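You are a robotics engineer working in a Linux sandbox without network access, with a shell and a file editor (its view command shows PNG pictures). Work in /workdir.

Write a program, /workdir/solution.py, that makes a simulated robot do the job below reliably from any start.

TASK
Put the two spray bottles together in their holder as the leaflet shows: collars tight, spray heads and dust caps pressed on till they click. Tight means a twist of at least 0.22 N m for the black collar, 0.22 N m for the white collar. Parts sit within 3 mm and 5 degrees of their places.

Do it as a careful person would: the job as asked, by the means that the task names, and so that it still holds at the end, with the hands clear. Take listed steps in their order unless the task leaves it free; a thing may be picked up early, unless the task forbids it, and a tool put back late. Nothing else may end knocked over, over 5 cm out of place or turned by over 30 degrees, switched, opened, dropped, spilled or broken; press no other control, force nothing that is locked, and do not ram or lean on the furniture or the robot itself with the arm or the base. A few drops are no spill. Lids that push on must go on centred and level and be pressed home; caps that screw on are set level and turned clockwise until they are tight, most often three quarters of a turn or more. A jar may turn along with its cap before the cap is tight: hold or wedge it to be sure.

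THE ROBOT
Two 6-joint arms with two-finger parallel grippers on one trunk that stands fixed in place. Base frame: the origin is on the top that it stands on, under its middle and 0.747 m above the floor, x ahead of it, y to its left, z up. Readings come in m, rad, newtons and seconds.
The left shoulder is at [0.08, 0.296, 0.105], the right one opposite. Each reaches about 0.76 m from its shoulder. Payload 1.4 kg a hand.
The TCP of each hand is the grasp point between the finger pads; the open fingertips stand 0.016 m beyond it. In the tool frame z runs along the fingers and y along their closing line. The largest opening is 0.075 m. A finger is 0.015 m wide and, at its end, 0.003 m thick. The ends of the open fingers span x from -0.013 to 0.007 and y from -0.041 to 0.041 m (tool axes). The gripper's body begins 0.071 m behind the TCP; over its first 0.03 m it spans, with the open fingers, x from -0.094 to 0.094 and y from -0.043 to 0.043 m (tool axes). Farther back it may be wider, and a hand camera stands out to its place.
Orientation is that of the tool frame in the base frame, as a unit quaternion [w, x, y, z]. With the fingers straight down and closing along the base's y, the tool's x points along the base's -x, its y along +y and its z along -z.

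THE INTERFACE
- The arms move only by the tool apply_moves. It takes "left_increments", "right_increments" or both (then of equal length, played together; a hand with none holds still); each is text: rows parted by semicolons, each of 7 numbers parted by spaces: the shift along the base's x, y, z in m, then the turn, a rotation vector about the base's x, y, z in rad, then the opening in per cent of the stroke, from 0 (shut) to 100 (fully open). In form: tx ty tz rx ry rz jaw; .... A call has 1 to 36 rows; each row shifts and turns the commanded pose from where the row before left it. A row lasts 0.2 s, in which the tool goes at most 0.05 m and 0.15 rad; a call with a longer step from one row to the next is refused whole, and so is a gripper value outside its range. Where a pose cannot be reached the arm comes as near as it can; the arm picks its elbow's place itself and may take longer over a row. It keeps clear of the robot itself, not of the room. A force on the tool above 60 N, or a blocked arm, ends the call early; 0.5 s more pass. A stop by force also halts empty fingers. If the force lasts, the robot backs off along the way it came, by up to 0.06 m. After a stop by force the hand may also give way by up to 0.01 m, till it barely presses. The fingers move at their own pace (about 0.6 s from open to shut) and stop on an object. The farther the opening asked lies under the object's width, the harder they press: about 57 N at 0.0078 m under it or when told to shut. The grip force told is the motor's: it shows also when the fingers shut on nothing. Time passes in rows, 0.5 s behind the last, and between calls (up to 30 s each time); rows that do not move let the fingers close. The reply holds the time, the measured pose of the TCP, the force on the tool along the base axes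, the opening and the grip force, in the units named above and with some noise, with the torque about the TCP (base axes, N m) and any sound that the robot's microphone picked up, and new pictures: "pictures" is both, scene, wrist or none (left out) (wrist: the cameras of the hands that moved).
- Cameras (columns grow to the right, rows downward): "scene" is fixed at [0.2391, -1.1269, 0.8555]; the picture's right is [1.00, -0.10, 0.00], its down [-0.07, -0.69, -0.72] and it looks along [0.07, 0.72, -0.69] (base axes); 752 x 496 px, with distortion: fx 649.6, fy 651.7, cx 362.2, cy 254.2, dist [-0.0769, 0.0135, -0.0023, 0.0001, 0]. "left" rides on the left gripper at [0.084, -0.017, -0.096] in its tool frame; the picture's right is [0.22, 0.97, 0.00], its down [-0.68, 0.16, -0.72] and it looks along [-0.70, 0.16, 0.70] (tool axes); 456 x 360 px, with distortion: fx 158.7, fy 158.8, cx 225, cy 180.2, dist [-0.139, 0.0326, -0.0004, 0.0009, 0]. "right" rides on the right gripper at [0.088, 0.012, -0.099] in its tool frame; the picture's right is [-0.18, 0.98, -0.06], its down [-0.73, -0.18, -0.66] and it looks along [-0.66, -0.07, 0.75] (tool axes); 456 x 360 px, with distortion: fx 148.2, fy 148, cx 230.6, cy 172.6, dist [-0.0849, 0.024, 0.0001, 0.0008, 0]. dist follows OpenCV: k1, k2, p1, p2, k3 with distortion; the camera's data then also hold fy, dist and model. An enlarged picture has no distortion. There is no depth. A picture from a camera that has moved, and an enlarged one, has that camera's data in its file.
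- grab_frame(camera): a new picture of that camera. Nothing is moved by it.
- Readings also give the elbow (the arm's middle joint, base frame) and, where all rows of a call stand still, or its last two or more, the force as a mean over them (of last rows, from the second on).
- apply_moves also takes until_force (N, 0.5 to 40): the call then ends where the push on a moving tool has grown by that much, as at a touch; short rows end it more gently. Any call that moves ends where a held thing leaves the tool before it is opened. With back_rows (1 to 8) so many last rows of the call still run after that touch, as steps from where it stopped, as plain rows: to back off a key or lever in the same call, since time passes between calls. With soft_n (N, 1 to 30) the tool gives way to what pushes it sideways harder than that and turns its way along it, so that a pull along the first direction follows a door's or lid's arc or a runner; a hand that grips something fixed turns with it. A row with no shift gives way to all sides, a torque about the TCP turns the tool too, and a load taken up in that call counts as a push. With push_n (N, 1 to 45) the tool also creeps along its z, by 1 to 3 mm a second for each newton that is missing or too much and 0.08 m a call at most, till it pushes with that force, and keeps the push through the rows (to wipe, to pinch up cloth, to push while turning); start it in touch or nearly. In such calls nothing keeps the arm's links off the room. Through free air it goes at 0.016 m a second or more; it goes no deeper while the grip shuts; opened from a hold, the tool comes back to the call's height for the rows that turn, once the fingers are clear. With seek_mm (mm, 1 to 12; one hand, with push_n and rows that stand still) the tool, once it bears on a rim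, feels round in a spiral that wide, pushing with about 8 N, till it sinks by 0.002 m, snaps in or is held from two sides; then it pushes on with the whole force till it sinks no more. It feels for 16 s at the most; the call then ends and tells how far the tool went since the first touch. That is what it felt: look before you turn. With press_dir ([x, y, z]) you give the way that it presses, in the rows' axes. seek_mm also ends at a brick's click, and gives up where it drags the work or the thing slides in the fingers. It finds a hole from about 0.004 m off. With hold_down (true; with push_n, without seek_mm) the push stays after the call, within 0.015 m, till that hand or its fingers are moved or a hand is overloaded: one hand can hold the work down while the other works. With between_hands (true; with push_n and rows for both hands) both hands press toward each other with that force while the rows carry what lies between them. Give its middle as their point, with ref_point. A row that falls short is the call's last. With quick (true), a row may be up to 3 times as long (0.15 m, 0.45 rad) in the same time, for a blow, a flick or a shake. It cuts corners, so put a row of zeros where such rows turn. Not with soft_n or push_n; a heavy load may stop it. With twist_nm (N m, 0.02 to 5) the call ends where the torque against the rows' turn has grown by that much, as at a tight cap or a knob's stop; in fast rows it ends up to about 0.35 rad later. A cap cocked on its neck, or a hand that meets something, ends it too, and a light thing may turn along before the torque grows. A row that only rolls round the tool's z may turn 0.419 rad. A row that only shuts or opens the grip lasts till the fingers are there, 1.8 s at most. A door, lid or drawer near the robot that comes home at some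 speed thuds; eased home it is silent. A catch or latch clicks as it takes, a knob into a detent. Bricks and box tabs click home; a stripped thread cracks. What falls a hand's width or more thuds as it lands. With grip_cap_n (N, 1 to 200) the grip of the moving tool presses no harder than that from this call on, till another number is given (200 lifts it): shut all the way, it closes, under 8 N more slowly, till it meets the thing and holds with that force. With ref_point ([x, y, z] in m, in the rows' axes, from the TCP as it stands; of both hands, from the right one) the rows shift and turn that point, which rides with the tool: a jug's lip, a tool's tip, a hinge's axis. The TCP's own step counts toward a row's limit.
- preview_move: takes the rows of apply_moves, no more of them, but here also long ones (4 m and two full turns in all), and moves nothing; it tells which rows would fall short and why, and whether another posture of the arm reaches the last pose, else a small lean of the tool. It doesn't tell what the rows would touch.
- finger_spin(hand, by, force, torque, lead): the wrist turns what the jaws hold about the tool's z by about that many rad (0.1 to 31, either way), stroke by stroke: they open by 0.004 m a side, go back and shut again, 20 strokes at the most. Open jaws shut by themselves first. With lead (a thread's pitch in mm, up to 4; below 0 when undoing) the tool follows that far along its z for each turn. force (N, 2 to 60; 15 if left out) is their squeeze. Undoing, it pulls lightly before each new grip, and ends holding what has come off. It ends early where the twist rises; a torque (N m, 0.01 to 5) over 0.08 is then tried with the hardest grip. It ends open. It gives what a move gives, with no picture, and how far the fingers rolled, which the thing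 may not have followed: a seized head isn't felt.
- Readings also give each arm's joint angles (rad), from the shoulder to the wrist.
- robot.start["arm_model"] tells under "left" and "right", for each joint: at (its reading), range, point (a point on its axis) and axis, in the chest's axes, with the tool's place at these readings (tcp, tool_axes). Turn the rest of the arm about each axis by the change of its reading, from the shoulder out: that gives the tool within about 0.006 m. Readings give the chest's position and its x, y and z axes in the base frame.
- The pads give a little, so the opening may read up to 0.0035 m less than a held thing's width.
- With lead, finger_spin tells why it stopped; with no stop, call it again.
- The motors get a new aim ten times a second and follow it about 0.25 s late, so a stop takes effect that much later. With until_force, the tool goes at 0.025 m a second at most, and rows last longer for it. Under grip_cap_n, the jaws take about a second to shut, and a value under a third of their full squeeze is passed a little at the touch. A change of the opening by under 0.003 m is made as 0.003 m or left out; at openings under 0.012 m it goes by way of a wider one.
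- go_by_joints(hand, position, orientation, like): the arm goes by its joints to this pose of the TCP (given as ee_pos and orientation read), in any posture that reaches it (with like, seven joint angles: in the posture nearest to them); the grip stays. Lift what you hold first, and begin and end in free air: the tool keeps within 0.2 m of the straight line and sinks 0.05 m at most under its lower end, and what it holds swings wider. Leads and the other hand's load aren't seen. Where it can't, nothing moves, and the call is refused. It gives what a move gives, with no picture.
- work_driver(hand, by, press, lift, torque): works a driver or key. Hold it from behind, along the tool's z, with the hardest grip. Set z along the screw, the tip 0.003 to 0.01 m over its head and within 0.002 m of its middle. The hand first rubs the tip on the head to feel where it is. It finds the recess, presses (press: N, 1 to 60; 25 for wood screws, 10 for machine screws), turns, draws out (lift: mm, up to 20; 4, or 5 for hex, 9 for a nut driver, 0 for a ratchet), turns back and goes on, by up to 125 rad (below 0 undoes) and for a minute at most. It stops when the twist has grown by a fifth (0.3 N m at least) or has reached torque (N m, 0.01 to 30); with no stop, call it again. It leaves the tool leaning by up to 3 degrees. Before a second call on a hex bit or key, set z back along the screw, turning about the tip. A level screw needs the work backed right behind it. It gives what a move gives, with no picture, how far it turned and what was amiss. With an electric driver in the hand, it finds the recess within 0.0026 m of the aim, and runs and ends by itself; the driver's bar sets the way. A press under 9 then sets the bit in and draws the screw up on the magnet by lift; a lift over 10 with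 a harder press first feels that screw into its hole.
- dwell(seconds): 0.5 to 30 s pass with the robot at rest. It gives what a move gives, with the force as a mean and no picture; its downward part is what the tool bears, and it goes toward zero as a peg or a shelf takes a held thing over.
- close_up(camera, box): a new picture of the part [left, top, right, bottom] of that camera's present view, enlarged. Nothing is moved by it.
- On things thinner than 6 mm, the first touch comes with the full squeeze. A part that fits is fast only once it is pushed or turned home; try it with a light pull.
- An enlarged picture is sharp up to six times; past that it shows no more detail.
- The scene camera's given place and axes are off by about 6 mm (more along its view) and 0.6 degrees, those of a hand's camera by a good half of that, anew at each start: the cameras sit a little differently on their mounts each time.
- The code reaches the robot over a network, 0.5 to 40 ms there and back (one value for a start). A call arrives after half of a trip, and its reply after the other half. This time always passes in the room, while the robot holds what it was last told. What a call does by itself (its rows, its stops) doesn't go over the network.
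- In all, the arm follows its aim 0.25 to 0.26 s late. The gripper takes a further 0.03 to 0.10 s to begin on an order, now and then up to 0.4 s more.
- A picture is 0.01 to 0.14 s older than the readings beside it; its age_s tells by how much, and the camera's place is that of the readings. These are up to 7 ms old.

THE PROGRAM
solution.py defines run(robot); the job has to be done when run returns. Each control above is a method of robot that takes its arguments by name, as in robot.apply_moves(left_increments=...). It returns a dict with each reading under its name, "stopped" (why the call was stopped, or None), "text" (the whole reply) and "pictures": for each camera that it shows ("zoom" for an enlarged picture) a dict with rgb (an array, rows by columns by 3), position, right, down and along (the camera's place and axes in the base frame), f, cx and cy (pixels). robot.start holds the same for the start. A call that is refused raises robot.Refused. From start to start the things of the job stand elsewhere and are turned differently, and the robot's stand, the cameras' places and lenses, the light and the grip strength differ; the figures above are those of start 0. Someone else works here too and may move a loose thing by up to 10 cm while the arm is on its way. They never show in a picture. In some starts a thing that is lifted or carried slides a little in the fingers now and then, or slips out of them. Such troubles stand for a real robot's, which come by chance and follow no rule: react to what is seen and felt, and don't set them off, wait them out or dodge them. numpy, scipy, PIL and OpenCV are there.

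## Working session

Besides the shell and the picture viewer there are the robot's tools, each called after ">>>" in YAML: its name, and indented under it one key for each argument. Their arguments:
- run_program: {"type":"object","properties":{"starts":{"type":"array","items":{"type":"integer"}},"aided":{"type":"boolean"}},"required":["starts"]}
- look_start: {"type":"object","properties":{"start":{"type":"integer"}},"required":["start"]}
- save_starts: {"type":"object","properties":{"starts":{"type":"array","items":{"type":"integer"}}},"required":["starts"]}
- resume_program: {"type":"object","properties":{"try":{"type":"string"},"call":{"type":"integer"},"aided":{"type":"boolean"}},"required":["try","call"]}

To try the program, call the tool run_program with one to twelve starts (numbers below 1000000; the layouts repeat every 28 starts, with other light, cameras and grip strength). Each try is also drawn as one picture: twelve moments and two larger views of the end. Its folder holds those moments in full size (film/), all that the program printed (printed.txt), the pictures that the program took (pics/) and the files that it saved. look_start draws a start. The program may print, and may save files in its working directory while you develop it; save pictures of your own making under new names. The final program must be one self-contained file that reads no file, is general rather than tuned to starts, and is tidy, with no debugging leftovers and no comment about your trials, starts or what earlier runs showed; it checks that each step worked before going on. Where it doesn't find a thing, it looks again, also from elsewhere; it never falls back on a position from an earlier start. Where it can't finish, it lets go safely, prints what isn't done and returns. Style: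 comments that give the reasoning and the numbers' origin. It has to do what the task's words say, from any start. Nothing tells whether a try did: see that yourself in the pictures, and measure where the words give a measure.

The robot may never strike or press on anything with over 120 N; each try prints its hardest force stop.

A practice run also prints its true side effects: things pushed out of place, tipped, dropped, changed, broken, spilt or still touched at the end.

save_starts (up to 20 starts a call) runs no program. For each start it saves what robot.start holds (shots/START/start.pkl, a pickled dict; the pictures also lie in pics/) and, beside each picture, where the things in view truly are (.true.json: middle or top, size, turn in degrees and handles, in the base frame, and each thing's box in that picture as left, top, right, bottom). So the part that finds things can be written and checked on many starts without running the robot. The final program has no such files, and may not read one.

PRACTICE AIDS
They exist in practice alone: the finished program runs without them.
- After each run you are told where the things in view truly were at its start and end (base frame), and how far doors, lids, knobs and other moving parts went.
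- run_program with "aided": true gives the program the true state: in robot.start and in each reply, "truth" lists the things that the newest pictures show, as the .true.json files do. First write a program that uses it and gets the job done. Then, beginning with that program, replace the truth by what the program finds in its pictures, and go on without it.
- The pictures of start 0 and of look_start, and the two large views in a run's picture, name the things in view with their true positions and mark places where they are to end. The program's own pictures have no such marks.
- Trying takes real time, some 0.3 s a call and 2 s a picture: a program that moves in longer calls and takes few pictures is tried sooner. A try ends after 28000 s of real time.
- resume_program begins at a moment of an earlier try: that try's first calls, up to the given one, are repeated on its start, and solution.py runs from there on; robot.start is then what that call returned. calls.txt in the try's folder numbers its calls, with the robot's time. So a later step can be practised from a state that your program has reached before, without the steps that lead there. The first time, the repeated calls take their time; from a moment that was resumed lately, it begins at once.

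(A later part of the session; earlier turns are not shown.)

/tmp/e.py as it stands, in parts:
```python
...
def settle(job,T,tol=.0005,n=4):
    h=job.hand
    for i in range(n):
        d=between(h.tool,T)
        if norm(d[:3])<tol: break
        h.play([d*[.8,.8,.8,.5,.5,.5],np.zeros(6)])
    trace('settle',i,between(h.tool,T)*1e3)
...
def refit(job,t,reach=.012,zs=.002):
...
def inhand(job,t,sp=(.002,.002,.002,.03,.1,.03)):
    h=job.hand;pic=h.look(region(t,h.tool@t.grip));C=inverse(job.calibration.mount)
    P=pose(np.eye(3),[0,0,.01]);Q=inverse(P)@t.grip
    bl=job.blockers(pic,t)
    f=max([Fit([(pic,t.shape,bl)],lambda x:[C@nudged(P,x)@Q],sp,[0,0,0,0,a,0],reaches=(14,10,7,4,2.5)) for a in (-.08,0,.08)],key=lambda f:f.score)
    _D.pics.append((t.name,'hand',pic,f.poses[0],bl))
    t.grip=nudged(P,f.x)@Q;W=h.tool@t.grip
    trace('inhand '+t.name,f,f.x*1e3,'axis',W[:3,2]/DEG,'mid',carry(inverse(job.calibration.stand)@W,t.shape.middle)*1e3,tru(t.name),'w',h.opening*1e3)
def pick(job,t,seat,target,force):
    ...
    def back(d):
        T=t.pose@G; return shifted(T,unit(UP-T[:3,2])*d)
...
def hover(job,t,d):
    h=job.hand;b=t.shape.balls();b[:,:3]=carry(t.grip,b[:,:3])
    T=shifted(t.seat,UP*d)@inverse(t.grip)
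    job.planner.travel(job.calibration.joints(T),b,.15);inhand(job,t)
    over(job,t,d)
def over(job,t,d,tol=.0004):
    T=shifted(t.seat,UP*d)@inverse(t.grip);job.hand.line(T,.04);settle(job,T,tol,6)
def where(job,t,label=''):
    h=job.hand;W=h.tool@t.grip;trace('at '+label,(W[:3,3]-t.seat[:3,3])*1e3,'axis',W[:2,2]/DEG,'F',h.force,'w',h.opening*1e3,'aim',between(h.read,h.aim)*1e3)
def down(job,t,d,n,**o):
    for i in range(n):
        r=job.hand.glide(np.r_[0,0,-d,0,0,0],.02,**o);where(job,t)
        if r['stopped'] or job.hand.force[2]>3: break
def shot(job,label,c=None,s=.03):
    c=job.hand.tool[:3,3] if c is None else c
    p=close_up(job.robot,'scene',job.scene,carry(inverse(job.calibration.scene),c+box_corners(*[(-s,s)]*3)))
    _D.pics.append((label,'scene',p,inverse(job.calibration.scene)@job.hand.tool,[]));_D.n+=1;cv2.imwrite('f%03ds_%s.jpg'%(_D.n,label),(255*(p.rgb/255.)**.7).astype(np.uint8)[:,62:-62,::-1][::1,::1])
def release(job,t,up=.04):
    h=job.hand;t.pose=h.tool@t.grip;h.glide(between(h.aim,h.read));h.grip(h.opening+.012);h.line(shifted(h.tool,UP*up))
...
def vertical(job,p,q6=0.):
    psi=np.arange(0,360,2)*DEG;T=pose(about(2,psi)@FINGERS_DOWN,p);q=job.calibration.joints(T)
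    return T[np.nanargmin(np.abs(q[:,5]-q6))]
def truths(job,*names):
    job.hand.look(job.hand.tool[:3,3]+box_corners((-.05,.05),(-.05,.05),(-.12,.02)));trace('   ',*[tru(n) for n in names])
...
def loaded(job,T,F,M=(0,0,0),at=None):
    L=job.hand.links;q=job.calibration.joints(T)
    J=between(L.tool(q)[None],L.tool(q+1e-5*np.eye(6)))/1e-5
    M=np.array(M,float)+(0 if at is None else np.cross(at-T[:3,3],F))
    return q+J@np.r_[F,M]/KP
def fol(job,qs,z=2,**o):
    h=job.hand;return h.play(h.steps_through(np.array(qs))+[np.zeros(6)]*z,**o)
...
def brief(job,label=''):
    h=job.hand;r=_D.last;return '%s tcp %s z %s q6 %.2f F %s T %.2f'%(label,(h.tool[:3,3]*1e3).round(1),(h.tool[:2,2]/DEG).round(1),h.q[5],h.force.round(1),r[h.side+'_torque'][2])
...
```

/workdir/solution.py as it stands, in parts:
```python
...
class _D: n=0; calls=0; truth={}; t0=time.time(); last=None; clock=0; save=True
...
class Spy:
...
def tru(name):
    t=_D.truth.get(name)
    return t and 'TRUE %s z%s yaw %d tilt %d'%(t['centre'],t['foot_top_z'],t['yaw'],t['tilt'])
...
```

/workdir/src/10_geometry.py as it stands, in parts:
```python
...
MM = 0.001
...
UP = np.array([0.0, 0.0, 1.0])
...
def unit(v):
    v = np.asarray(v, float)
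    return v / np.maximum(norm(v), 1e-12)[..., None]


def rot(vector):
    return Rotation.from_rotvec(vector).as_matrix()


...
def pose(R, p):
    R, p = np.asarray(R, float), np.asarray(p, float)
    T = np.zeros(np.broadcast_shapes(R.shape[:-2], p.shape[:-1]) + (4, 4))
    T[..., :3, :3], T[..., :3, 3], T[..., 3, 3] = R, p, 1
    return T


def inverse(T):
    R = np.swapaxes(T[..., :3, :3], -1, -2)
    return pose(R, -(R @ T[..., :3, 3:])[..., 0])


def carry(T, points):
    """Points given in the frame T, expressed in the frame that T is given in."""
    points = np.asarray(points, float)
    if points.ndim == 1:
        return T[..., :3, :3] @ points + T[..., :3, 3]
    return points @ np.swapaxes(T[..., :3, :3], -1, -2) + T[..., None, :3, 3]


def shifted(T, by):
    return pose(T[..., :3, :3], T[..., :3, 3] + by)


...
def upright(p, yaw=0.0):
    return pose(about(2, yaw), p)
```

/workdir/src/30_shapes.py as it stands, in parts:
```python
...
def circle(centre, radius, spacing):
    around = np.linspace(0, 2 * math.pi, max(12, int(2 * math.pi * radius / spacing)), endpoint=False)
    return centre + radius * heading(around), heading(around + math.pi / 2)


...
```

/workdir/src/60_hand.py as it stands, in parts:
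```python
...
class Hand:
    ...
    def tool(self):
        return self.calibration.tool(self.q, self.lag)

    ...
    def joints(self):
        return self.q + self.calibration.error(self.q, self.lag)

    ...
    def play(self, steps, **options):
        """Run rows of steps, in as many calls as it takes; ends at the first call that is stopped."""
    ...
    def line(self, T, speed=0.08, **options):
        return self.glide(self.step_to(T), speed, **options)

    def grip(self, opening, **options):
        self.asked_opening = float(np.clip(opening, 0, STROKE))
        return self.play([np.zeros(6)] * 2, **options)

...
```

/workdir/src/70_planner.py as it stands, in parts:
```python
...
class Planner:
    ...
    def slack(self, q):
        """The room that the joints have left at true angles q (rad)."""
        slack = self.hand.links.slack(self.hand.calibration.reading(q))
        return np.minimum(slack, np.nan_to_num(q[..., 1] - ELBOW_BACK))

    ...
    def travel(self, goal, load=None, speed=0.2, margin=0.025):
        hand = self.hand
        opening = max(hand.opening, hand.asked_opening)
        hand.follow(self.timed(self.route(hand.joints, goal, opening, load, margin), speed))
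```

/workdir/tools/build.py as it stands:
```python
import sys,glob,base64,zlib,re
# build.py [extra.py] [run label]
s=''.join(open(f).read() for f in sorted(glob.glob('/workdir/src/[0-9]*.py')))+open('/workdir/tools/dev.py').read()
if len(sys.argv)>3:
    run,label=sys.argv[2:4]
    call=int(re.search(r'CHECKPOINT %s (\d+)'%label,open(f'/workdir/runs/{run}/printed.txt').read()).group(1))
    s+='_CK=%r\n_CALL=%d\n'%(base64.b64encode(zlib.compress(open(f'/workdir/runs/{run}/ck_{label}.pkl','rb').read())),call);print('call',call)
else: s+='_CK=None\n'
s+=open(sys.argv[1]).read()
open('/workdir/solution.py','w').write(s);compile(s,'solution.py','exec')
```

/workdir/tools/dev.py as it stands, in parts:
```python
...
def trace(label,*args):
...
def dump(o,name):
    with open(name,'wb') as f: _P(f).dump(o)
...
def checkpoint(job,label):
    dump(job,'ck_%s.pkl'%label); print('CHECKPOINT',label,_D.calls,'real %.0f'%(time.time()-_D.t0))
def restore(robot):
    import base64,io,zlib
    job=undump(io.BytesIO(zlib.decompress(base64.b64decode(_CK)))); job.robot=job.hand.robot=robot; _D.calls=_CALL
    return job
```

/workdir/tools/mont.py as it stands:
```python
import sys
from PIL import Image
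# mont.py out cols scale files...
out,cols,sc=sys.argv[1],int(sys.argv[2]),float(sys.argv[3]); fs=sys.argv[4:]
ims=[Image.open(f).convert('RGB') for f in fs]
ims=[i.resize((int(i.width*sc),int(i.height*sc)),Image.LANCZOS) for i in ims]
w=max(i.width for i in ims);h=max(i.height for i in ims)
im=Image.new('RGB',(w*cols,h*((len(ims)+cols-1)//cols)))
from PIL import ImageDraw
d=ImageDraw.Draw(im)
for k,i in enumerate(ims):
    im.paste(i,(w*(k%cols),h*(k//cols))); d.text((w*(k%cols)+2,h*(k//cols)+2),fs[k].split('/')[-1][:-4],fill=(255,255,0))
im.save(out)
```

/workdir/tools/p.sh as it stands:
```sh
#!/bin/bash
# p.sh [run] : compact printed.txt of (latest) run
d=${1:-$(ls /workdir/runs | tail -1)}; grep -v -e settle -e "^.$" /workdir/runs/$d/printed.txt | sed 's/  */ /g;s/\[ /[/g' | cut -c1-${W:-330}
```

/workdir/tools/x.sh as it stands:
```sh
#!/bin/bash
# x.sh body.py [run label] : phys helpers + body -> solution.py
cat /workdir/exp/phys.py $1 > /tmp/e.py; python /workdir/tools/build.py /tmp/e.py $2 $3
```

```bash
cd /workdir
cat > exp/e9.py <<'E'
def run(robot):
    robot=Spy(robot);job=restore(robot);h=job.hand;s=job.calibration.scale;P=job.P
    c,b,p=P['white collar'],P['blue glass bottle'],P['white spray pump'];c.pose[2,3]-=.007;refit(job,c,.004,.002);p.pose[:2,3]=c.pose[:2,3]
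    try:
      for n,z,d in(('white spray head',.1215,.002),('clear dust cap',.107,.002)):
        t=P[n];seat=upright([*c.pose[:2,3],z])
        pick(job,t,seat,[b,p,c],20);shot(job,'held',None,.03);hover(job,t,.035);refit(job,c,.004,.002);t.seat[:2,3]=c.pose[:2,3];over(job,t,d);shot(job,'over',h.tool[:3,3]-UP*.01,.025);where(job,t,'over');checkpoint(job,t.kind+'over')
        down(job,t,.002,8);inhand(job,t);shot(job,'on',h.tool[:3,3]-UP*.01,.025);release(job,t,.03);refit(job,t,.004,.004);trace(tru(n))
        h.grip(0,grip_cap_n=10)
        top=carry(t.pose,UP*t.shape.top);T=vertical(job,top+UP*.015,1.2);trace('slack',job.planner.slack(job.calibration.joints(T)))
        R=rot(np.cross(UP,unit(top-h.links.foot))*-.15)@vertical(job,top+UP*.015,0)[:3,:3];T=pose(R,top-R[:,2]*.015)
        job.planner.travel(job.calibration.joints(shifted(T,UP*.012)));settle(job,shifted(T,UP*.003));checkpoint(job,t.kind+'on')
        for f in (0,3,6,10,15,20,25,30,35,40):
            fol(job,[loaded(job,T,-UP*f,at=top)]);truths(job,n) if f in(3,40) else 0;trace(brief(job,'f%d'%f))
        shot(job,'pressed',h.tool[:3,3]-UP*.01,.025)
        fol(job,[loaded(job,T,-UP*f,at=top) for f in (30,20,10,0)]);h.line(shifted(T,UP*.012));h.grip(.05);refit(job,t,.006,.004);truths(job,n,p.name,c.name);checkpoint(job,t.kind+'done')
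    finally: dump(_D.pics,'pics.pkl')
    print(' '*2000)
E
tools/x.sh exp/e9.py 013_start8 spun
```

```text
call 567
```

>>> resume_program:
  try: "013_start8"
  call: 567
  aided: true

```text
start 8: the program ran to its end; ended at 719 s after 136 calls; force stops 0; side effects: the hand isn't clear of mist soap cap; picture: runs/017_start8/film.png
truly, at the start (base frame, m): amber glass bottle middle [0.29, -0.251, 0.036], turned 67.0 degrees; black spray pump middle [0.544, -0.414, 0.051], turned 13.0 degrees; blue glass bottle middle [0.431, -0.306, 0.036], turned 78.0 degrees; white spray pump middle [0.499, -0.378, 0.051], turned 38.0 degrees; black collar middle [0.238, -0.326, 0.001], turned 161.0 degrees; black spray head middle [0.255, -0.428, -0.002], turned -52.0 degrees; grey dust cap middle [0.479, -0.213, 0.003], turned -29.0 degrees; white collar middle [0.434, -0.438, 0.001], turned 13.0 degrees; white spray head middle [0.382, -0.544, -0.002], turned 159.0 degrees; clear dust cap middle [0.399, -0.492, 0.003], turned -132.0 degrees; pump rack middle [0.521, -0.396, 0.035], turned -39.0 degrees; leaflet middle [0.495, -0.061, 0.123], turned -31.0 degrees
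truly, at the end (base frame, m): amber glass bottle middle [0.329, -0.339, 0.044], turned 48.0 degrees; black spray pump middle [0.329, -0.339, 0.061], turned 13.0 degrees; blue glass bottle middle [0.379, -0.379, 0.044], turned 133.0 degrees; white spray pump middle [0.379, -0.379, 0.06], turned 59.0 degrees; black collar middle [0.329, -0.339, 0.096], turned -140.0 degrees; black spray head middle [0.255, -0.428, -0.002], turned -52.0 degrees; grey dust cap middle [0.479, -0.213, 0.003], turned -29.0 degrees; white collar middle [0.379, -0.379, 0.089], turned -5.0 degrees; white spray head middle [0.378, -0.38, 0.117], turned 162.0 degrees; clear dust cap middle [0.379, -0.379, 0.111], turned 168.0 degrees; pump rack middle [0.521, -0.396, 0.035], turned -39.0 degrees; leaflet middle [0.495, -0.061, 0.123], turned -31.0 degrees
.1 32.6] T -0.02
#697     TRUE [0.379, -0.379, 0.111] z[0.093, 0.128] yaw 168 tilt 1
#697 f40 tcp [ 395.7 -378.5  146.2] z [ 6.3 -0.9] q6 -0.05 F [ 0.7  0.2 37.2] T -0.01
#702 see clear dust cap [f27 s0.43 sh1.00 su0.7] [-7.87  2.38 -2.32  0.09  0.36  2.13] [ 393.19 -376.71  103.01]
#703     TRUE [0.379, -0.379, 0.111] z[0.094, 0.128] yaw 168 tilt 0 TRUE [0.379, -0.379, 0.06] z[0.008, 0.113] yaw 59 tilt 0 TRUE [0.379, -0.379, 0.089] z[0.079, 0.099] yaw -5 tilt 0
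CHECKPOINT capdone 703 real 137
```

```bash
cd /workdir && tools/p.sh; ls runs/$(ls runs|tail -1) | grep jpg | tr '\n' ' '
```

```text
#568 see white collar [f1 s0.51 sh0.81 su0.2] [-0.53 0.82 0.37 -0.06 0.46 0. ] [394.53 -376.6 86.31]
#568 plan white spray head [-35. -30. -25. -20. -15. -10. -5. 5. 10. 15. 20. 25. 30. 35. 40. 45.] -> 15.000 0.486
#570 see white spray head [f2 s0.75 sh1.00 su0.7] [13.28 2.67 0.03 0.01 -0.74 -0. ] [395.28 -541.33 0.03]
#572 see white spray head [f3 s0.74 sh1.00 su0.2] [0.19 -0.1 -0.18 -0.05 -0.67 -0. ] [395.47 -541.44 -0.15]
#578 gripped 13.700 17.500 [-0.15 0.15 -0.27]
#579 inhand white spray head [f4 s0.75 sh0.53 su0.9] [0.32 0.06 1.87 0.69 1.19 -0.2 ] axis [-0.32 0.43 57.29] mid [397.05 -542.7 -6.21] TRUE [0.384, -0.545, -0.002] z[-0.009, 0.005] yaw 159 tilt 0 w 13.700
#581 inhand white spray head [f5 s0.76 sh0.53 su0.0] [-0.03 0.03 -0.01 -1.14 1.78 0.3 ] axis [0.11 0.08 57.3 ] mid [396.94 -543.09 11.88] TRUE [0.384, -0.545, 0.016] z[0.009, 0.023] yaw 159 tilt 0 w 13.700
#584 inhand white spray head [f7 s0.76 sh0.53 su0.0] [0.01 -0. 0. 0.29 0.66 -0.08] axis [0.18 -0.32 57.29] mid [396.71 -383.17 147.55] TRUE [0.382, -0.385, 0.152] z[0.144, 0.159] yaw 169 tilt 0 w 13.700
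#592 see white collar [f8 s0.57 sh0.83 su0.1] [0.69 -0.99 -0.07 0.25 0.09 0. ] [395.23 -377.59 86.24]
#600 at over [0.2 0.38 2.22] axis [0.08 -0.01] F [-1.1 0.9 -0.3] w 13.700 aim [1.32 3.45 4.68 -4.15 -9.18 -9.04]
CHECKPOINT headover 600 real 31
#601 at [0.56 0.15 2.49] axis [-0.14 0.11] F [0.5 0.1 0.4] w 13.700 aim [1.02 3.65 2.48 -1.86 -5.37 -8.89]
#602 at [0.17 0.36 1.39] axis [-0.14 0.11] F [1. -0.4 1. ] w 13.700 aim [1.42 3.45 1.58 -1.86 -5.37 -8.89]
#603 at [0.4 0.3 0.89] axis [-0.14 0.11] F [1.6 -0.3 0.6] w 13.700 aim [1.22 3.65 0.08 -1.86 -5.37 -8.89]
#604 at [0.95 0.23 0.23] axis [-0.25 0.12] F [0.4 -0.3 3.3] w 13.700 aim [0.72 3.75 -1.22 -1.7 -3.39 -8.92]
#605 inhand white spray head [f10 s0.73 sh0.53 su0.0] [-0.04 -0.02 0.03 0.13 3.07 -0.04] axis [-0.04 0.08 57.3 ] mid [397.23 -377.34 115.86] TRUE [0.382, -0.38, 0.12] z[0.113, 0.128] yaw 169 tilt 0 w 13.700
#610 see white spray head [f12 s0.67 sh1.00 su0.4] [-1.26 0.15 1.37 0.31 -0.54 0. ] [394.91 -377.23 123.07]
#610 TRUE [0.382, -0.38, 0.12] z[0.113, 0.128] yaw 169 tilt 0
#611 slack 0.032
CHECKPOINT headon 616 real 44
#617 f0 tcp [391.3 -377.4 152.5] z [7.7 -1.6] q6 -0.05 F [1.1 -0. 2.3] T -0.02
#619 TRUE [0.381, -0.38, 0.12] z[0.112, 0.129] yaw 169 tilt 10
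#619 f3 tcp [391.1 -377.9 152.2] z [7.8 -1.6] q6 -0.05 F [0.6 -0.6 5.5] T 0.03
#620 f6 tcp [390.1 -380.2 148.5] z [7.1 -1.8] q6 -0.06 F [-0.8 -0. 3.8] T 0.00
#621 f10 tcp [389.8 -380.5 147.7] z [6.9 -1.9] q6 -0.05 F [-1. -0.2 8. ] T -0.02
#622 f15 tcp [389.9 -380.3 147.4] z [6.8 -1.8] q6 -0.06 F [-0.5 -0.2 13. ] T 0.00
#623 f20 tcp [389.7 -380.6 147.1] z [6.7 -1.9] q6 -0.05 F [-0.3 -0.1 17.2] T 0.00
#624 f25 tcp [389.8 -380.3 146.8] z [6.7 -1.7] q6 -0.06 F [-0.4 -0.6 22.9] T -0.03
#625 f30 tcp [388.8 -380.1 142.6] z [5.8 -1.6] q6 -0.05 F [0. -0.4 26.8] T -0.03
#626 f35 tcp [388.6 -380.1 141.7] z [5.6 -1.4] q6 -0.05 F [-0.9 -0.4 30. ] T -0.03
#628 TRUE [0.38, -0.381, 0.117] z[0.106, 0.127] yaw 169 tilt 30
#628 f40 tcp [388.5 -380.4 141.6] z [5.5 -1.6] q6 -0.05 F [0.4 -0.9 35.2] T 0.02
#633 see white spray head [f14 s0.18 sh1.00 su0.3] [-5.94 0.46 0.41 -0.01 0.04 -0. ] [388.96 -376.77 123.47]
#634 TRUE [0.38, -0.381, 0.117] z[0.106, 0.127] yaw 169 tilt 30 TRUE [0.381, -0.378, 0.06] z[0.008, 0.113] yaw 64 tilt 0 TRUE [0.381, -0.378, 0.089] z[0.079, 0.099] yaw 0 tilt 0
CHECKPOINT headdone 634 real 64
#634 plan clear dust cap [-85. -80. -75. -70. -65. -60. -55. -50. -45. 55. 60. 65. 70. 75. 80. 85. 90.] -> 60.000 1.794
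#636 see clear dust cap [f15 s0.89 sh1.00 su0.6] [12.07 2.64 -0.35 0.18 -0.16 -8.72] [422.41 -476.76 11.65]
#638 see clear dust cap [f16 s0.90 sh1.00 su0.2] [0.44 0.09 -0.32 0.23 -0.21 1.02] [422.85 -476.67 11.33]
#644 gripped 23.300 16.400 [-0.09 0.26 0.01]
#645 inhand clear dust cap [f17 s0.58 sh0.69 su0.8] [-0.49 0.91 -0.65 7.86 -21.19 -13.32] axis [-37.94 -42.93 0.76] mid [410.9 -489.08 -0.71] TRUE [0.398, -0.492, 0.003] z[-0.009, 0.016] yaw 133 tilt 90 w 23.300
#647 inhand clear dust cap [f18 s0.52 sh0.68 su0.7] [-0.24 -1.33 0.22 2.51 2.49 -4.12] axis [-37.68 -43.16 0.52] mid [409.89 -489.66 37.63] TRUE [0.398, -0.493, 0.042] z[0.029, 0.055] yaw 153 tilt 90 w 23.300
#650 inhand clear dust cap [f20 s0.43 sh0.67 su0.8] [-0.66 1.01 0.64 -7.49 -6.11 11.99] axis [-0.31 -1.18 57.28] mid [398.07 -380.54 144.44] TRUE [0.383, -0.383, 0.148] z[0.131, 0.165] yaw 171 tilt 2 w 23.300
#658 see white collar [f21 s0.45 sh0.90 su0.9] [-0.17 1.71 1.62 0.17 -0.88 -0. ] [395.06 -375.88 87.85]
#665 at over [0.31 -0.33 2.03] axis [-0.06 0.26] F [0.1 -0.4 0.6] w 24.400 aim [0.57 4.11 0.55 8.27 0.07 -1.84]
CHECKPOINT capover 665 real 94
#666 at [0.97 -0.01 1.81] axis [-0.31 0.28] F [-0.1 -0.8 0.9] w 24.400 aim [-0.03 3.81 -1.15 8.65 4.52 -1.88]
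#667 at [3.09 0.07 2.37] axis [-1.06 0.47] F [-0.1 -0.8 0.2] w 24.400 aim [-1.93 4.01 -3.45 11.63 17.71 -5.53]
#668 at [4.33 -0.14 2.63] axis [-1.56 0.6 ] F [0.1 0.5 1.8] w 24.400 aim [-3.13 3.91 -5.55 14.15 26.48 -4.69]
#669 at [5.25 -0.14 2.92] axis [-1.82 0.62] F [-0.6 -0.9 1.9] w 24.400 aim [-3.93 4.21 -7.75 14.53 30.93 -4.73]
#670 at [7.42 -0.41 3.44] axis [-2.47 0.73] F [-1. 0.4 1.8] w 24.400 aim [-6.03 4.21 -10.05 16.45 42.45 -6.53]
#671 at [8.27 -0.67 3.12] axis [-2.72 0.85] F [-0.6 0.2 1.6] w 24.400 aim [-6.83 4.41 -11.65 18.59 46.76 -5.64]
#672 at [9.06 -0.65 3.24] axis [-3.07 0.88] F [-1. 0.9 2.2] w 24.400 aim [-7.53 4.51 -13.65 19.1 52.95 -5.77]
#673 at [11.32 -1.3 3.48] axis [-3.47 1.01] F [-0.8 -0.5 2.7] w 24.400 aim [-9.73 5.01 -15.75 21.49 59.97 -4.84]
#674 inhand clear dust cap [f23 s0.45 sh0.44 su0.3] [0.08 -0.64 -0.01 0.25 1.21 -0.09] axis [-3.43 0.93 57.19] mid [406.24 -377.48 114.28] TRUE [0.392, -0.38, 0.119] z[0.101, 0.136] yaw 171 tilt 3 w 24.400
#679 see clear dust cap [f25 s0.34 sh0.84 su1.3] [-5.15 -1.31 -5.09 0.22 0.32 38.3 ] [401.06 -379.09 105.33]
#679 TRUE [0.378, -0.379, 0.112] z[0.095, 0.129] yaw 168 tilt 0
#680 slack 0.018
CHECKPOINT capon 685 real 115
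#686 f0 tcp [396.8 -378.7 154.2] z [7.7 -1.8] q6 -0.04 F [1.4 0.1 2.5] T 0.03
#688 TRUE [0.378, -0.379, 0.112] z[0.095, 0.129] yaw 168 tilt 0
#688 f3 tcp [396.7 -379. 154. ] z [7.7 -1.6] q6 -0.05 F [0.9 0.2 4. ] T 0.03
#689 f6 tcp [396.8 -379. 153.8] z [7.8 -1.6] q6 -0.05 F [0.6 0. 6.9] T 0.00
#690 f10 tcp [396.8 -378.6 153.3] z [7.6 -1.4] q6 -0.05 F [-0.8 0.4 9.2] T 0.01
#691 f15 tcp [396.8 -379. 152.8] z [7.5 -1.4] q6 -0.05 F [0.7 -0.1 15.6] T -0.03
#692 >> apply_moves heard: snap
#692 f20 tcp [397.3 -378.8 151.6] z [7.4 -1.3] q6 -0.05 F [0.1 0.6 19.5] T -0.02
#693 f25 tcp [396.3 -378.4 150.6] z [7.1 -1.1] q6 -0.05 F [0.4 0.4 24.5] T 0.03
#694 f30 tcp [396.2 -378.6 146.6] z [6.4 -1. ] q6 -0.05 F [-0. -0. 27.3] T 0.00
#695 f35 tcp [396. -378.5 146.3] z [6.4 -0.9] q6 -0.05 F [2. 0.1 32.6] T -0.02
#697 TRUE [0.379, -0.379, 0.111] z[0.093, 0.128] yaw 168 tilt 1
#697 f40 tcp [395.7 -378.5 146.2] z [6.3 -0.9] q6 -0.05 F [0.7 0.2 37.2] T -0.01
#702 see clear dust cap [f27 s0.43 sh1.00 su0.7] [-7.87 2.38 -2.32 0.09 0.36 2.13] [393.19 -376.71 103.01]
#703 TRUE [0.379, -0.379, 0.111] z[0.094, 0.128] yaw 168 tilt 0 TRUE [0.379, -0.379, 0.06] z[0.008, 0.113] yaw 59 tilt 0 TRUE [0.379, -0.379, 0.089] z[0.079, 0.099] yaw -5 tilt 0
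CHECKPOINT capdone 703 real 137
 
f001a_see_white_collar.jpg f002a_see_white_spray_head.jpg f003a_see_white_spray_head.jpg f004a_inhand_white_spray_head.jpg f005a_inhand_white_spray_head.jpg f006s_held.jpg f007a_inhand_white_spray_head.jpg f008a_see_white_collar.jpg f009s_over.jpg f010a_inhand_white_spray_head.jpg f011s_on.jpg f012a_see_white_spray_head.jpg f013s_pressed.jpg f014a_see_white_spray_head.jpg f015a_see_clear_dust_cap.jpg f016a_see_clear_dust_cap.jpg f017a_inhand_clear_dust_cap.jpg f018a_inhand_clear_dust_cap.jpg f019s_held.jpg f020a_inhand_clear_dust_cap.jpg f021a_see_white_collar.jpg f022s_over.jpg f023a_inhand_clear_dust_cap.jpg f024s_on.jpg f025a_see_clear_dust_cap.jpg f026s_pressed.jpg f027a_see_clear_dust_cap.jpg 
```

```bash
cd /workdir/runs/017_start8 && python ../../tools/mont.py /tmp/m.png 4 0.7 f008a* f009s* f010a* f011s* f012a* f013s* f014a* f020a* f021a* f022s* f026s* f027a*
```

```text
(no output)
```

View /tmp/m.png

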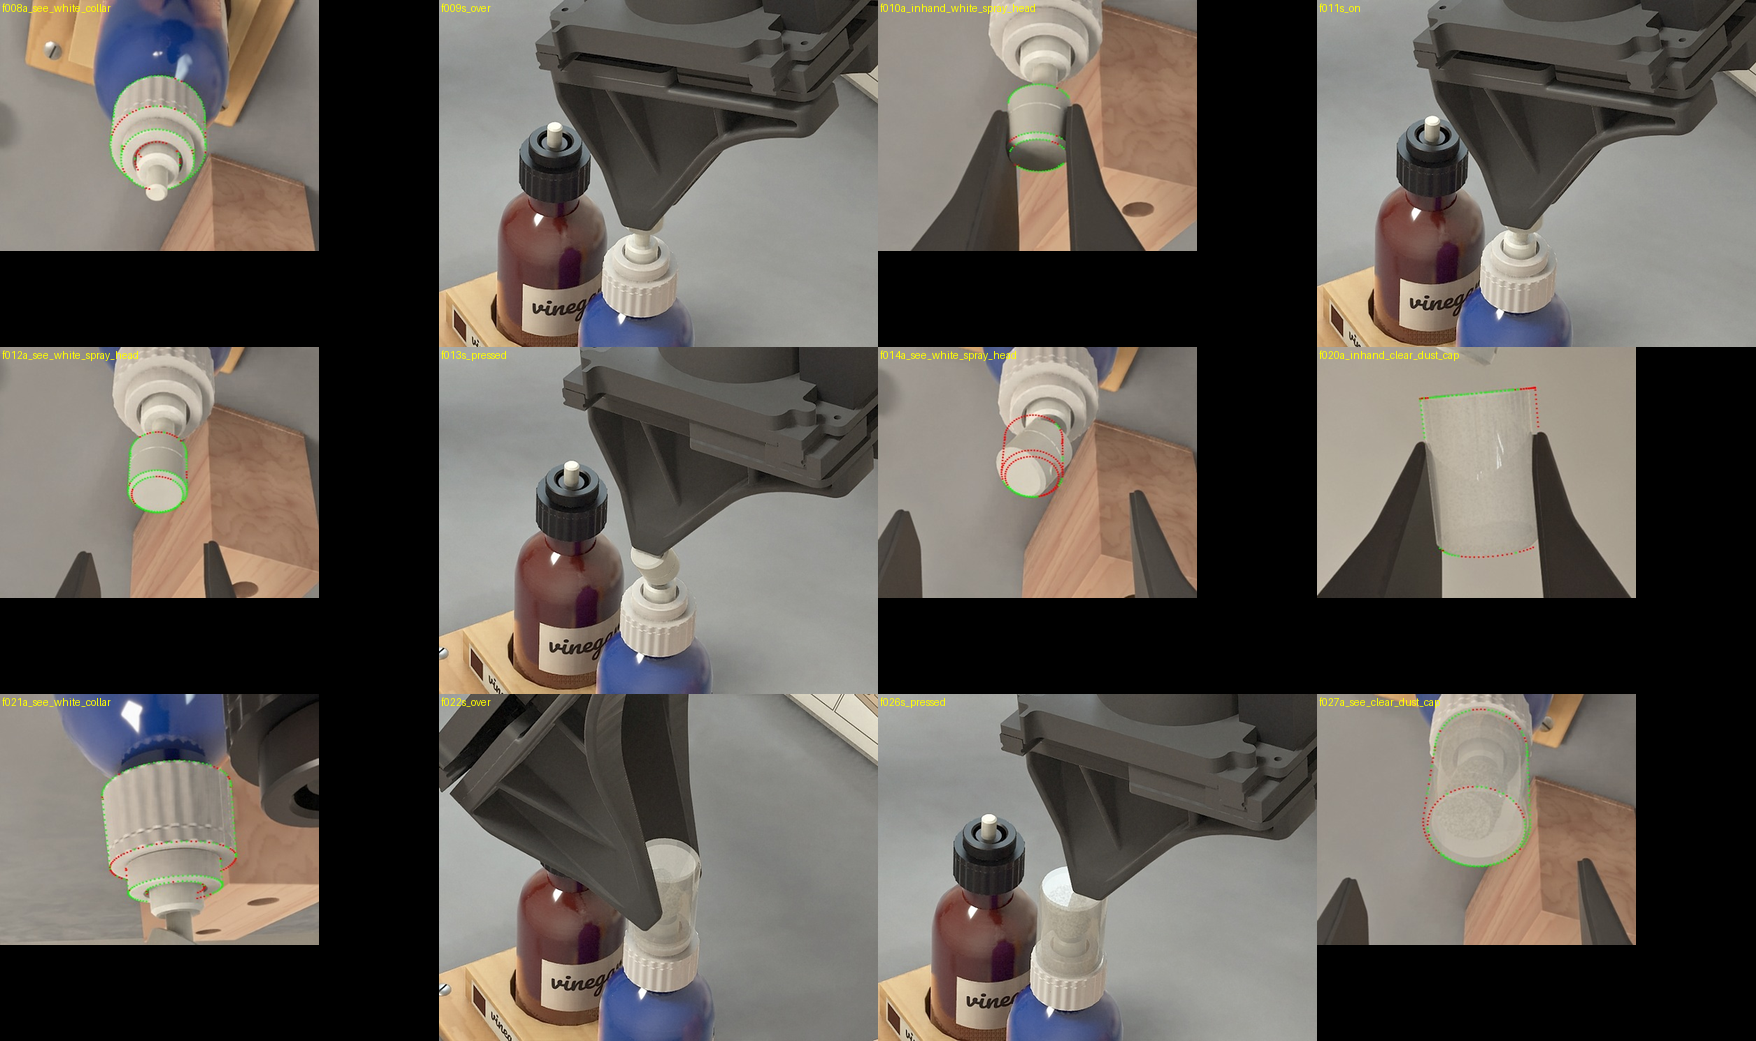

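```bash
cd /workdir
cat > exp/e10.py <<'E'
def run(robot):
    robot=Spy(robot);job=restore(robot);h=job.hand;s=job.calibration.scale;P=job.P
    c,b,p=P['white collar'],P['blue glass bottle'],P['white spray pump'];t=P['white spray head'];n=t.name
    h.aim=h.read;h.grip(0,grip_cap_n=200)
    def T(dx,dy,dz): return shifted(t.seat,np.array([dx,dy,dz])*MM)@inverse(t.grip)
    for r in (0,1,2,3):
        for a in np.arange(8 if r else 1)*math.pi/4:
            fol(job,[loaded(job,T(r*math.cos(a),r*math.sin(a),0),-UP*3)],1);where(job,t,'r%d'%r);z=(h.tool@t.grip)[2,3]-t.seat[2,3]
            if z<-.0015: break
        if z<-.0015: break
    truths(job,n,p.name);inhand(job,t)
    W=h.tool;fol(job,[loaded(job,shifted(W,UP*z),0*UP) for z in (.002,.004,.006,.008)]);truths(job,n,p.name)
    h.line(T(-1.5,1.5,2));settle(job,T(-1.5,1.5,2));where(job,t)
    r=h.play([np.zeros(6)]*3,push_n=10,seek_mm=4,press_dir=[0,0,-1]);where(job,t,'seek');truths(job,n,p.name);print(r['clock'])
    h.play([np.zeros(6)]*3);where(job,t,'rest');checkpoint(job,'seeked')
    W=h.tool;top=(W@t.grip)[:3,3]
    for f in (5,10,15,20,25,30,35,40):
        r=fol(job,[loaded(job,W,-UP*f,at=top)]);where(job,t,'f%d'%f)
        if 'heard' in r['text']: print({k:v for k,v in r.items() if not k.startswith(('left','right','text','chest'))});break
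    truths(job,n,p.name);inhand(job,t)
    fol(job,[loaded(job,W,-UP*g,at=top) for g in np.linspace(f,0,4)]);release(job,t,.02);refit(job,t,.004,.004);truths(job,n,p.name);checkpoint(job,'headdone')
    print(' '*2000)
E
tools/x.sh exp/e10.py 017_start8 headover
```

```text
call 600
```

>>> resume_program:
  try: "017_start8"
  call: 600
  aided: true

```text
start 8: the program ran to its end; ended at 670 s after 54 calls; force stops 0; side effects: the hand isn't clear of mist soap head; picture: runs/018_start8/film.png
truly, at the start (base frame, m): amber glass bottle middle [0.29, -0.251, 0.036], turned 67.0 degrees; black spray pump middle [0.544, -0.414, 0.051], turned 13.0 degrees; blue glass bottle middle [0.431, -0.306, 0.036], turned 78.0 degrees; white spray pump middle [0.499, -0.378, 0.051], turned 38.0 degrees; black collar middle [0.238, -0.326, 0.001], turned 161.0 degrees; black spray head middle [0.255, -0.428, -0.002], turned -52.0 degrees; grey dust cap middle [0.479, -0.213, 0.003], turned -29.0 degrees; white collar middle [0.434, -0.438, 0.001], turned 13.0 degrees; white spray head middle [0.382, -0.544, -0.002], turned 159.0 degrees; clear dust cap middle [0.399, -0.492, 0.003], turned -132.0 degrees; pump rack middle [0.521, -0.396, 0.035], turned -39.0 degrees; leaflet middle [0.495, -0.061, 0.123], turned -31.0 degrees
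truly, at the end (base frame, m): amber glass bottle middle [0.329, -0.339, 0.044], turned 48.0 degrees; black spray pump middle [0.329, -0.339, 0.061], turned 13.0 degrees; blue glass bottle middle [0.382, -0.378, 0.044], turned 137.0 degrees; white spray pump middle [0.382, -0.378, 0.06], turned 63.0 degrees; black collar middle [0.329, -0.339, 0.096], turned -140.0 degrees; black spray head middle [0.255, -0.428, -0.002], turned -52.0 degrees; grey dust cap middle [0.479, -0.213, 0.003], turned -29.0 degrees; white collar middle [0.382, -0.378, 0.089], turned 0.0 degrees; white spray head middle [0.381, -0.378, 0.115], turned 151.0 degrees; clear dust cap middle [0.399, -0.492, 0.003], turned -132.0 degrees; pump rack middle [0.521, -0.396, 0.035], turned -39.0 degrees; leaflet middle [0.495, -0.061, 0.123], turned -31.0 degrees
aw 63 tilt 0
#648 inhand white spray head [f2 s0.69 sh0.48 su0.0] [ 0.03  0.01 -0.07 -0.11  1.67  0.03] axis [ 0.43 -0.34 57.29] mid [ 390.36 -373.95  103.03] TRUE [0.381, -0.378, 0.114] z[0.107, 0.122] yaw 151 tilt 2 w 12.900
#653 see white spray head [f3 s0.69 sh1.00 su0.2] [-0.83  0.09  0.6   0.08 -0.28  0.  ] [ 394.76 -375.9   116.8 ]
#654     TRUE [0.381, -0.378, 0.115] z[0.107, 0.122] yaw 151 tilt 2 TRUE [0.382, -0.378, 0.06] z[0.008, 0.113] yaw 63 tilt 0
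CHECKPOINT headdone 654 real 109
```

```bash
cd /workdir && tools/p.sh | sed 's/ aim .*//'
```

```text
#602 at r0 [-1.17 1.34 0.13] axis [0.4 -0.18] F [0.4 -0.5 0.9] w 12.900
#603 at r1 [-1.3 0.94 -0.01] axis [0.54 -0.09] F [-0.6 -0.3 1.8] w 12.900
#604 at r1 [-1.02 1.44 0.09] axis [0.54 -0.1 ] F [-0.1 0.2 1. ] w 12.900
#605 at r1 [-1.12 1.46 -0.11] axis [0.54 -0.1 ] F [0.9 -1.1 2. ] w 12.900
#606 at r1 [-1.12 1.46 -0.21] axis [0.54 -0.1 ] F [0.7 -1.2 0.5] w 12.900
#607 at r1 [-1.22 1.52 -0.21] axis [0.52 -0.1 ] F [0.5 -0.2 1. ] w 12.900
#608 at r1 [-1.22 1.52 -0.21] axis [0.52 -0.1 ] F [0.8 -0.8 2. ] w 12.900
#609 at r1 [-1.26 1.35 -0.21] axis [0.52 -0.12] F [-0.3 0.8 0.8] w 12.900
#610 at r1 [-1.26 1.35 -0.21] axis [0.52 -0.12] F [0.1 -0.4 0.8] w 12.900
#611 at r2 [-0.98 1.25 -0.21] axis [0.52 -0.11] F [-1.1 -0.4 1.1] w 12.900
#612 at r2 [-0.92 1.34 -0.21] axis [0.52 -0.11] F [-0.7 0. 1.6] w 12.900
#613 at r2 [-1.12 1.44 -0.31] axis [0.52 -0.11] F [0.2 -0.7 2.2] w 12.900
#614 at r2 [-1.7 1.73 -0.1 ] axis [0.18 -0.08] F [1. -0.7 1.7] w 12.900
#615 at r2 [-1.49 1.35 -0.11] axis [0.19 0.01] F [0.4 0.6 1.3] w 12.900
#616 at r2 [-1.26 1.22 -0.31] axis [0.19 0.02] F [-0.8 -0.4 2.3] w 12.900
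#617 at r2 [-1.19 1.13 -0.34] axis [0.3 -0.1] F [-0.5 -0.3 1.4] w 12.900
#618 at r2 [-1.04 1. -0.31] axis [0.52 -0.12] F [-0.6 0. 1.5] w 12.900
#619 at r3 [-1.35 0.92 -0.28] axis [0.76 -0.13] F [-1. 0.5 -0.9] w 12.900
#620 at r3 [-0.99 1.57 -0.38] axis [0.75 -0.24] F [-0.2 0.1 0.4] w 12.900
#621 at r3 [-0.72 2.07 -0.81] axis [0.54 -0.1 ] F [1.3 -1. 3. ] w 12.900
#622 at r3 [-1.91 2.13 -0.64] axis [0.3 0.01] F [0.8 0.3 2.3] w 12.900
#623 at r3 [-2.29 2.24 -0.84] axis [0.3 0. ] F [0.7 0.5 2.6] w 12.900
#624 at r3 [-2.39 1.75 -0.74] axis [0.29 -0.1 ] F [-0.3 0.9 2. ] w 12.900
#625 at r3 [-2.16 1.25 -0.61] axis [0.51 -0.22] F [-0.9 1.8 -0.5] w 12.900
#626 at r3 [-1.83 1.02 -0.48] axis [0.75 -0.23] F [-1.2 0.2 -0.1] w 12.900
#627 TRUE [0.38, -0.378, 0.119] z[0.112, 0.127] yaw 151 tilt 1 TRUE [0.38, -0.378, 0.061] z[0.008, 0.113] yaw 63 tilt 0
#628 inhand white spray head [f1 s0.69 sh0.48 su0.1] [-0.07 0.02 0.15 0.5 1.06 -0.14] axis [0.88 -0.23 57.29] mid [394.63 -376.58 115.07] TRUE [0.38, -0.378, 0.119] z[0.112, 0.127] yaw 151 tilt 1 w 12.900
#630 TRUE [0.378, -0.378, 0.125] z[0.118, 0.133] yaw 151 tilt 1 TRUE [0.378, -0.378, 0.067] z[0.014, 0.119] yaw 63 tilt 1
#635 at [-1.06 1.54 2.71] axis [0.14 -0.05] F [0. 0.1 -1.3] w 12.900
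#636 >> apply_moves the right tool went since the first touch: [-0.0015, 0.0009, -0.0034] | heard: snap | stopped in row 3 (right hand): it sank and bears again, or is held from two sides; the commanded pose is now the measured one
#636 at seek [0.09 1.08 -5.19] axis [-1.78 0.45] F [0.41 0.06 5.13] w 12.900
#637 TRUE [0.381, -0.378, 0.115] z[0.107, 0.122] yaw 151 tilt 2 TRUE [0.381, -0.378, 0.061] z[0.008, 0.113] yaw 63 tilt 0
654.8
#638 at rest [0.19 1.08 -5.29] axis [-1.78 0.45] F [-0.32 0.3 -1.13] w 12.900
CHECKPOINT seeked 638 real 86
#639 at f5 [-0.75 1.44 -5.6 ] axis [-1.44 0.33] F [-0.12 -0.12 4.65] w 12.900
#640 at f10 [-0.97 1.72 -6.06] axis [-1.55 0.32] F [0.86 -0.41 11.64] w 12.900
#641 at f15 [-1.29 2.11 -6.3 ] axis [-1.45 0.2 ] F [-0.44 -0.34 14.39] w 12.900
#642 at f20 [-1.66 2.09 -6.57] axis [-1.22 0.18] F [-0.97 0.26 18.36] w 12.900
#643 at f25 [-3.51 2.53 -10.55] axis [-0.32 -0.02] F [-0.32 0.08 22.36] w 12.900
#644 at f30 [-4.54 2.65 -11.95] axis [0.02 -0.06] F [0.8 0.02 27.51] w 12.900
#645 at f35 [-5.2 3.09 -12.36] axis [0.35 -0.19] F [-0.58 0.25 32.18] w 12.900
#646 at f40 [-5.8 3.64 -12.75] axis [0.34 -0.31] F [1.69 -0.04 37.07] w 12.900
#647 TRUE [0.381, -0.378, 0.114] z[0.107, 0.122] yaw 151 tilt 2 TRUE [0.381, -0.378, 0.06] z[0.008, 0.113] yaw 63 tilt 0
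#648 inhand white spray head [f2 s0.69 sh0.48 su0.0] [0.03 0.01 -0.07 -0.11 1.67 0.03] axis [0.43 -0.34 57.29] mid [390.36 -373.95 103.03] TRUE [0.381, -0.378, 0.114] z[0.107, 0.122] yaw 151 tilt 2 w 12.900
#653 see white spray head [f3 s0.69 sh1.00 su0.2] [-0.83 0.09 0.6 0.08 -0.28 0. ] [394.76 -375.9 116.8 ]
#654 TRUE [0.381, -0.378, 0.115] z[0.107, 0.122] yaw 151 tilt 2 TRUE [0.382, -0.378, 0.06] z[0.008, 0.113] yaw 63 tilt 0
CHECKPOINT headdone 654 real 109
 
```

```bash
cd /workdir
python - <<'E'
import json,glob,pickle,numpy as np,cv2,math
ims=[]
for s in range(28):
    st=pickle.load(open(f'shots/{s}/start.pkl','rb'));T={}
    for k in (s,s+28,s+56,s+84):
      for f in glob.glob(f'shots/{k}/pics/*.true.json'):
        d=json.load(open(f));d=d if isinstance(d,list) else d.get('things',d)
        for t in d: T.setdefault(t['name'],t)
    im=np.full((300,230,3),255,np.uint8);sg=1 if np.mean([t['centre'][1] for t in T.values()])<0 else -1
    P=lambda x,y:(int(25+x*230),int(105-sg*y*230))
    for y in(.3,-.3): cv2.circle(im,P(.06,y),9,(0,0,0),1)
    cv2.circle(im,P(.06,.3*sg),int(.71*230),(0,160,0),1);cv2.circle(im,P(0,0),7,(0,0,0),-1)
    for a in('left','right'): cv2.drawMarker(im,P(*st[a+'_ee_pos'][:2]),(255,0,255),0,8)
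    for n,t in T.items():
        k=n.split()[-1];c=t['centre']
        if k in('rack','leaflet') or k not in('bottle','pump','collar','head','cap'):
            a=math.radians(t['yaw']);R=np.array([[math.cos(a),-math.sin(a)],[math.sin(a),math.cos(a)]])
            cv2.polylines(im,[np.array([P(*(c[:2]+R@(np.array(v)*t['size'][:2]/2))) for v in((1,1),(1,-1),(-1,-1),(-1,1))])],True,(0,100,200),1)
            if k not in('rack','leaflet'): print(s,n)
        else: cv2.circle(im,P(*c[:2]),int(t['size'][0]*115)+1,{'bottle':(200,0,0),'pump':(0,0,0),'collar':(0,0,0),'head':(0,0,255),'cap':(0,200,200)}[k],-1)
    cv2.putText(im,str(s)+'LR'[sg>0],(170,15),0,.5,(0,0,0),1);cv2.rectangle(im,(0,0),(229,299),(128,128,128));ims.append(im)
cv2.imwrite('/tmp/m.png',np.vstack([np.hstack(ims[i:i+7]) for i in range(0,28,7)]))
E
```

```text
(no output)
```

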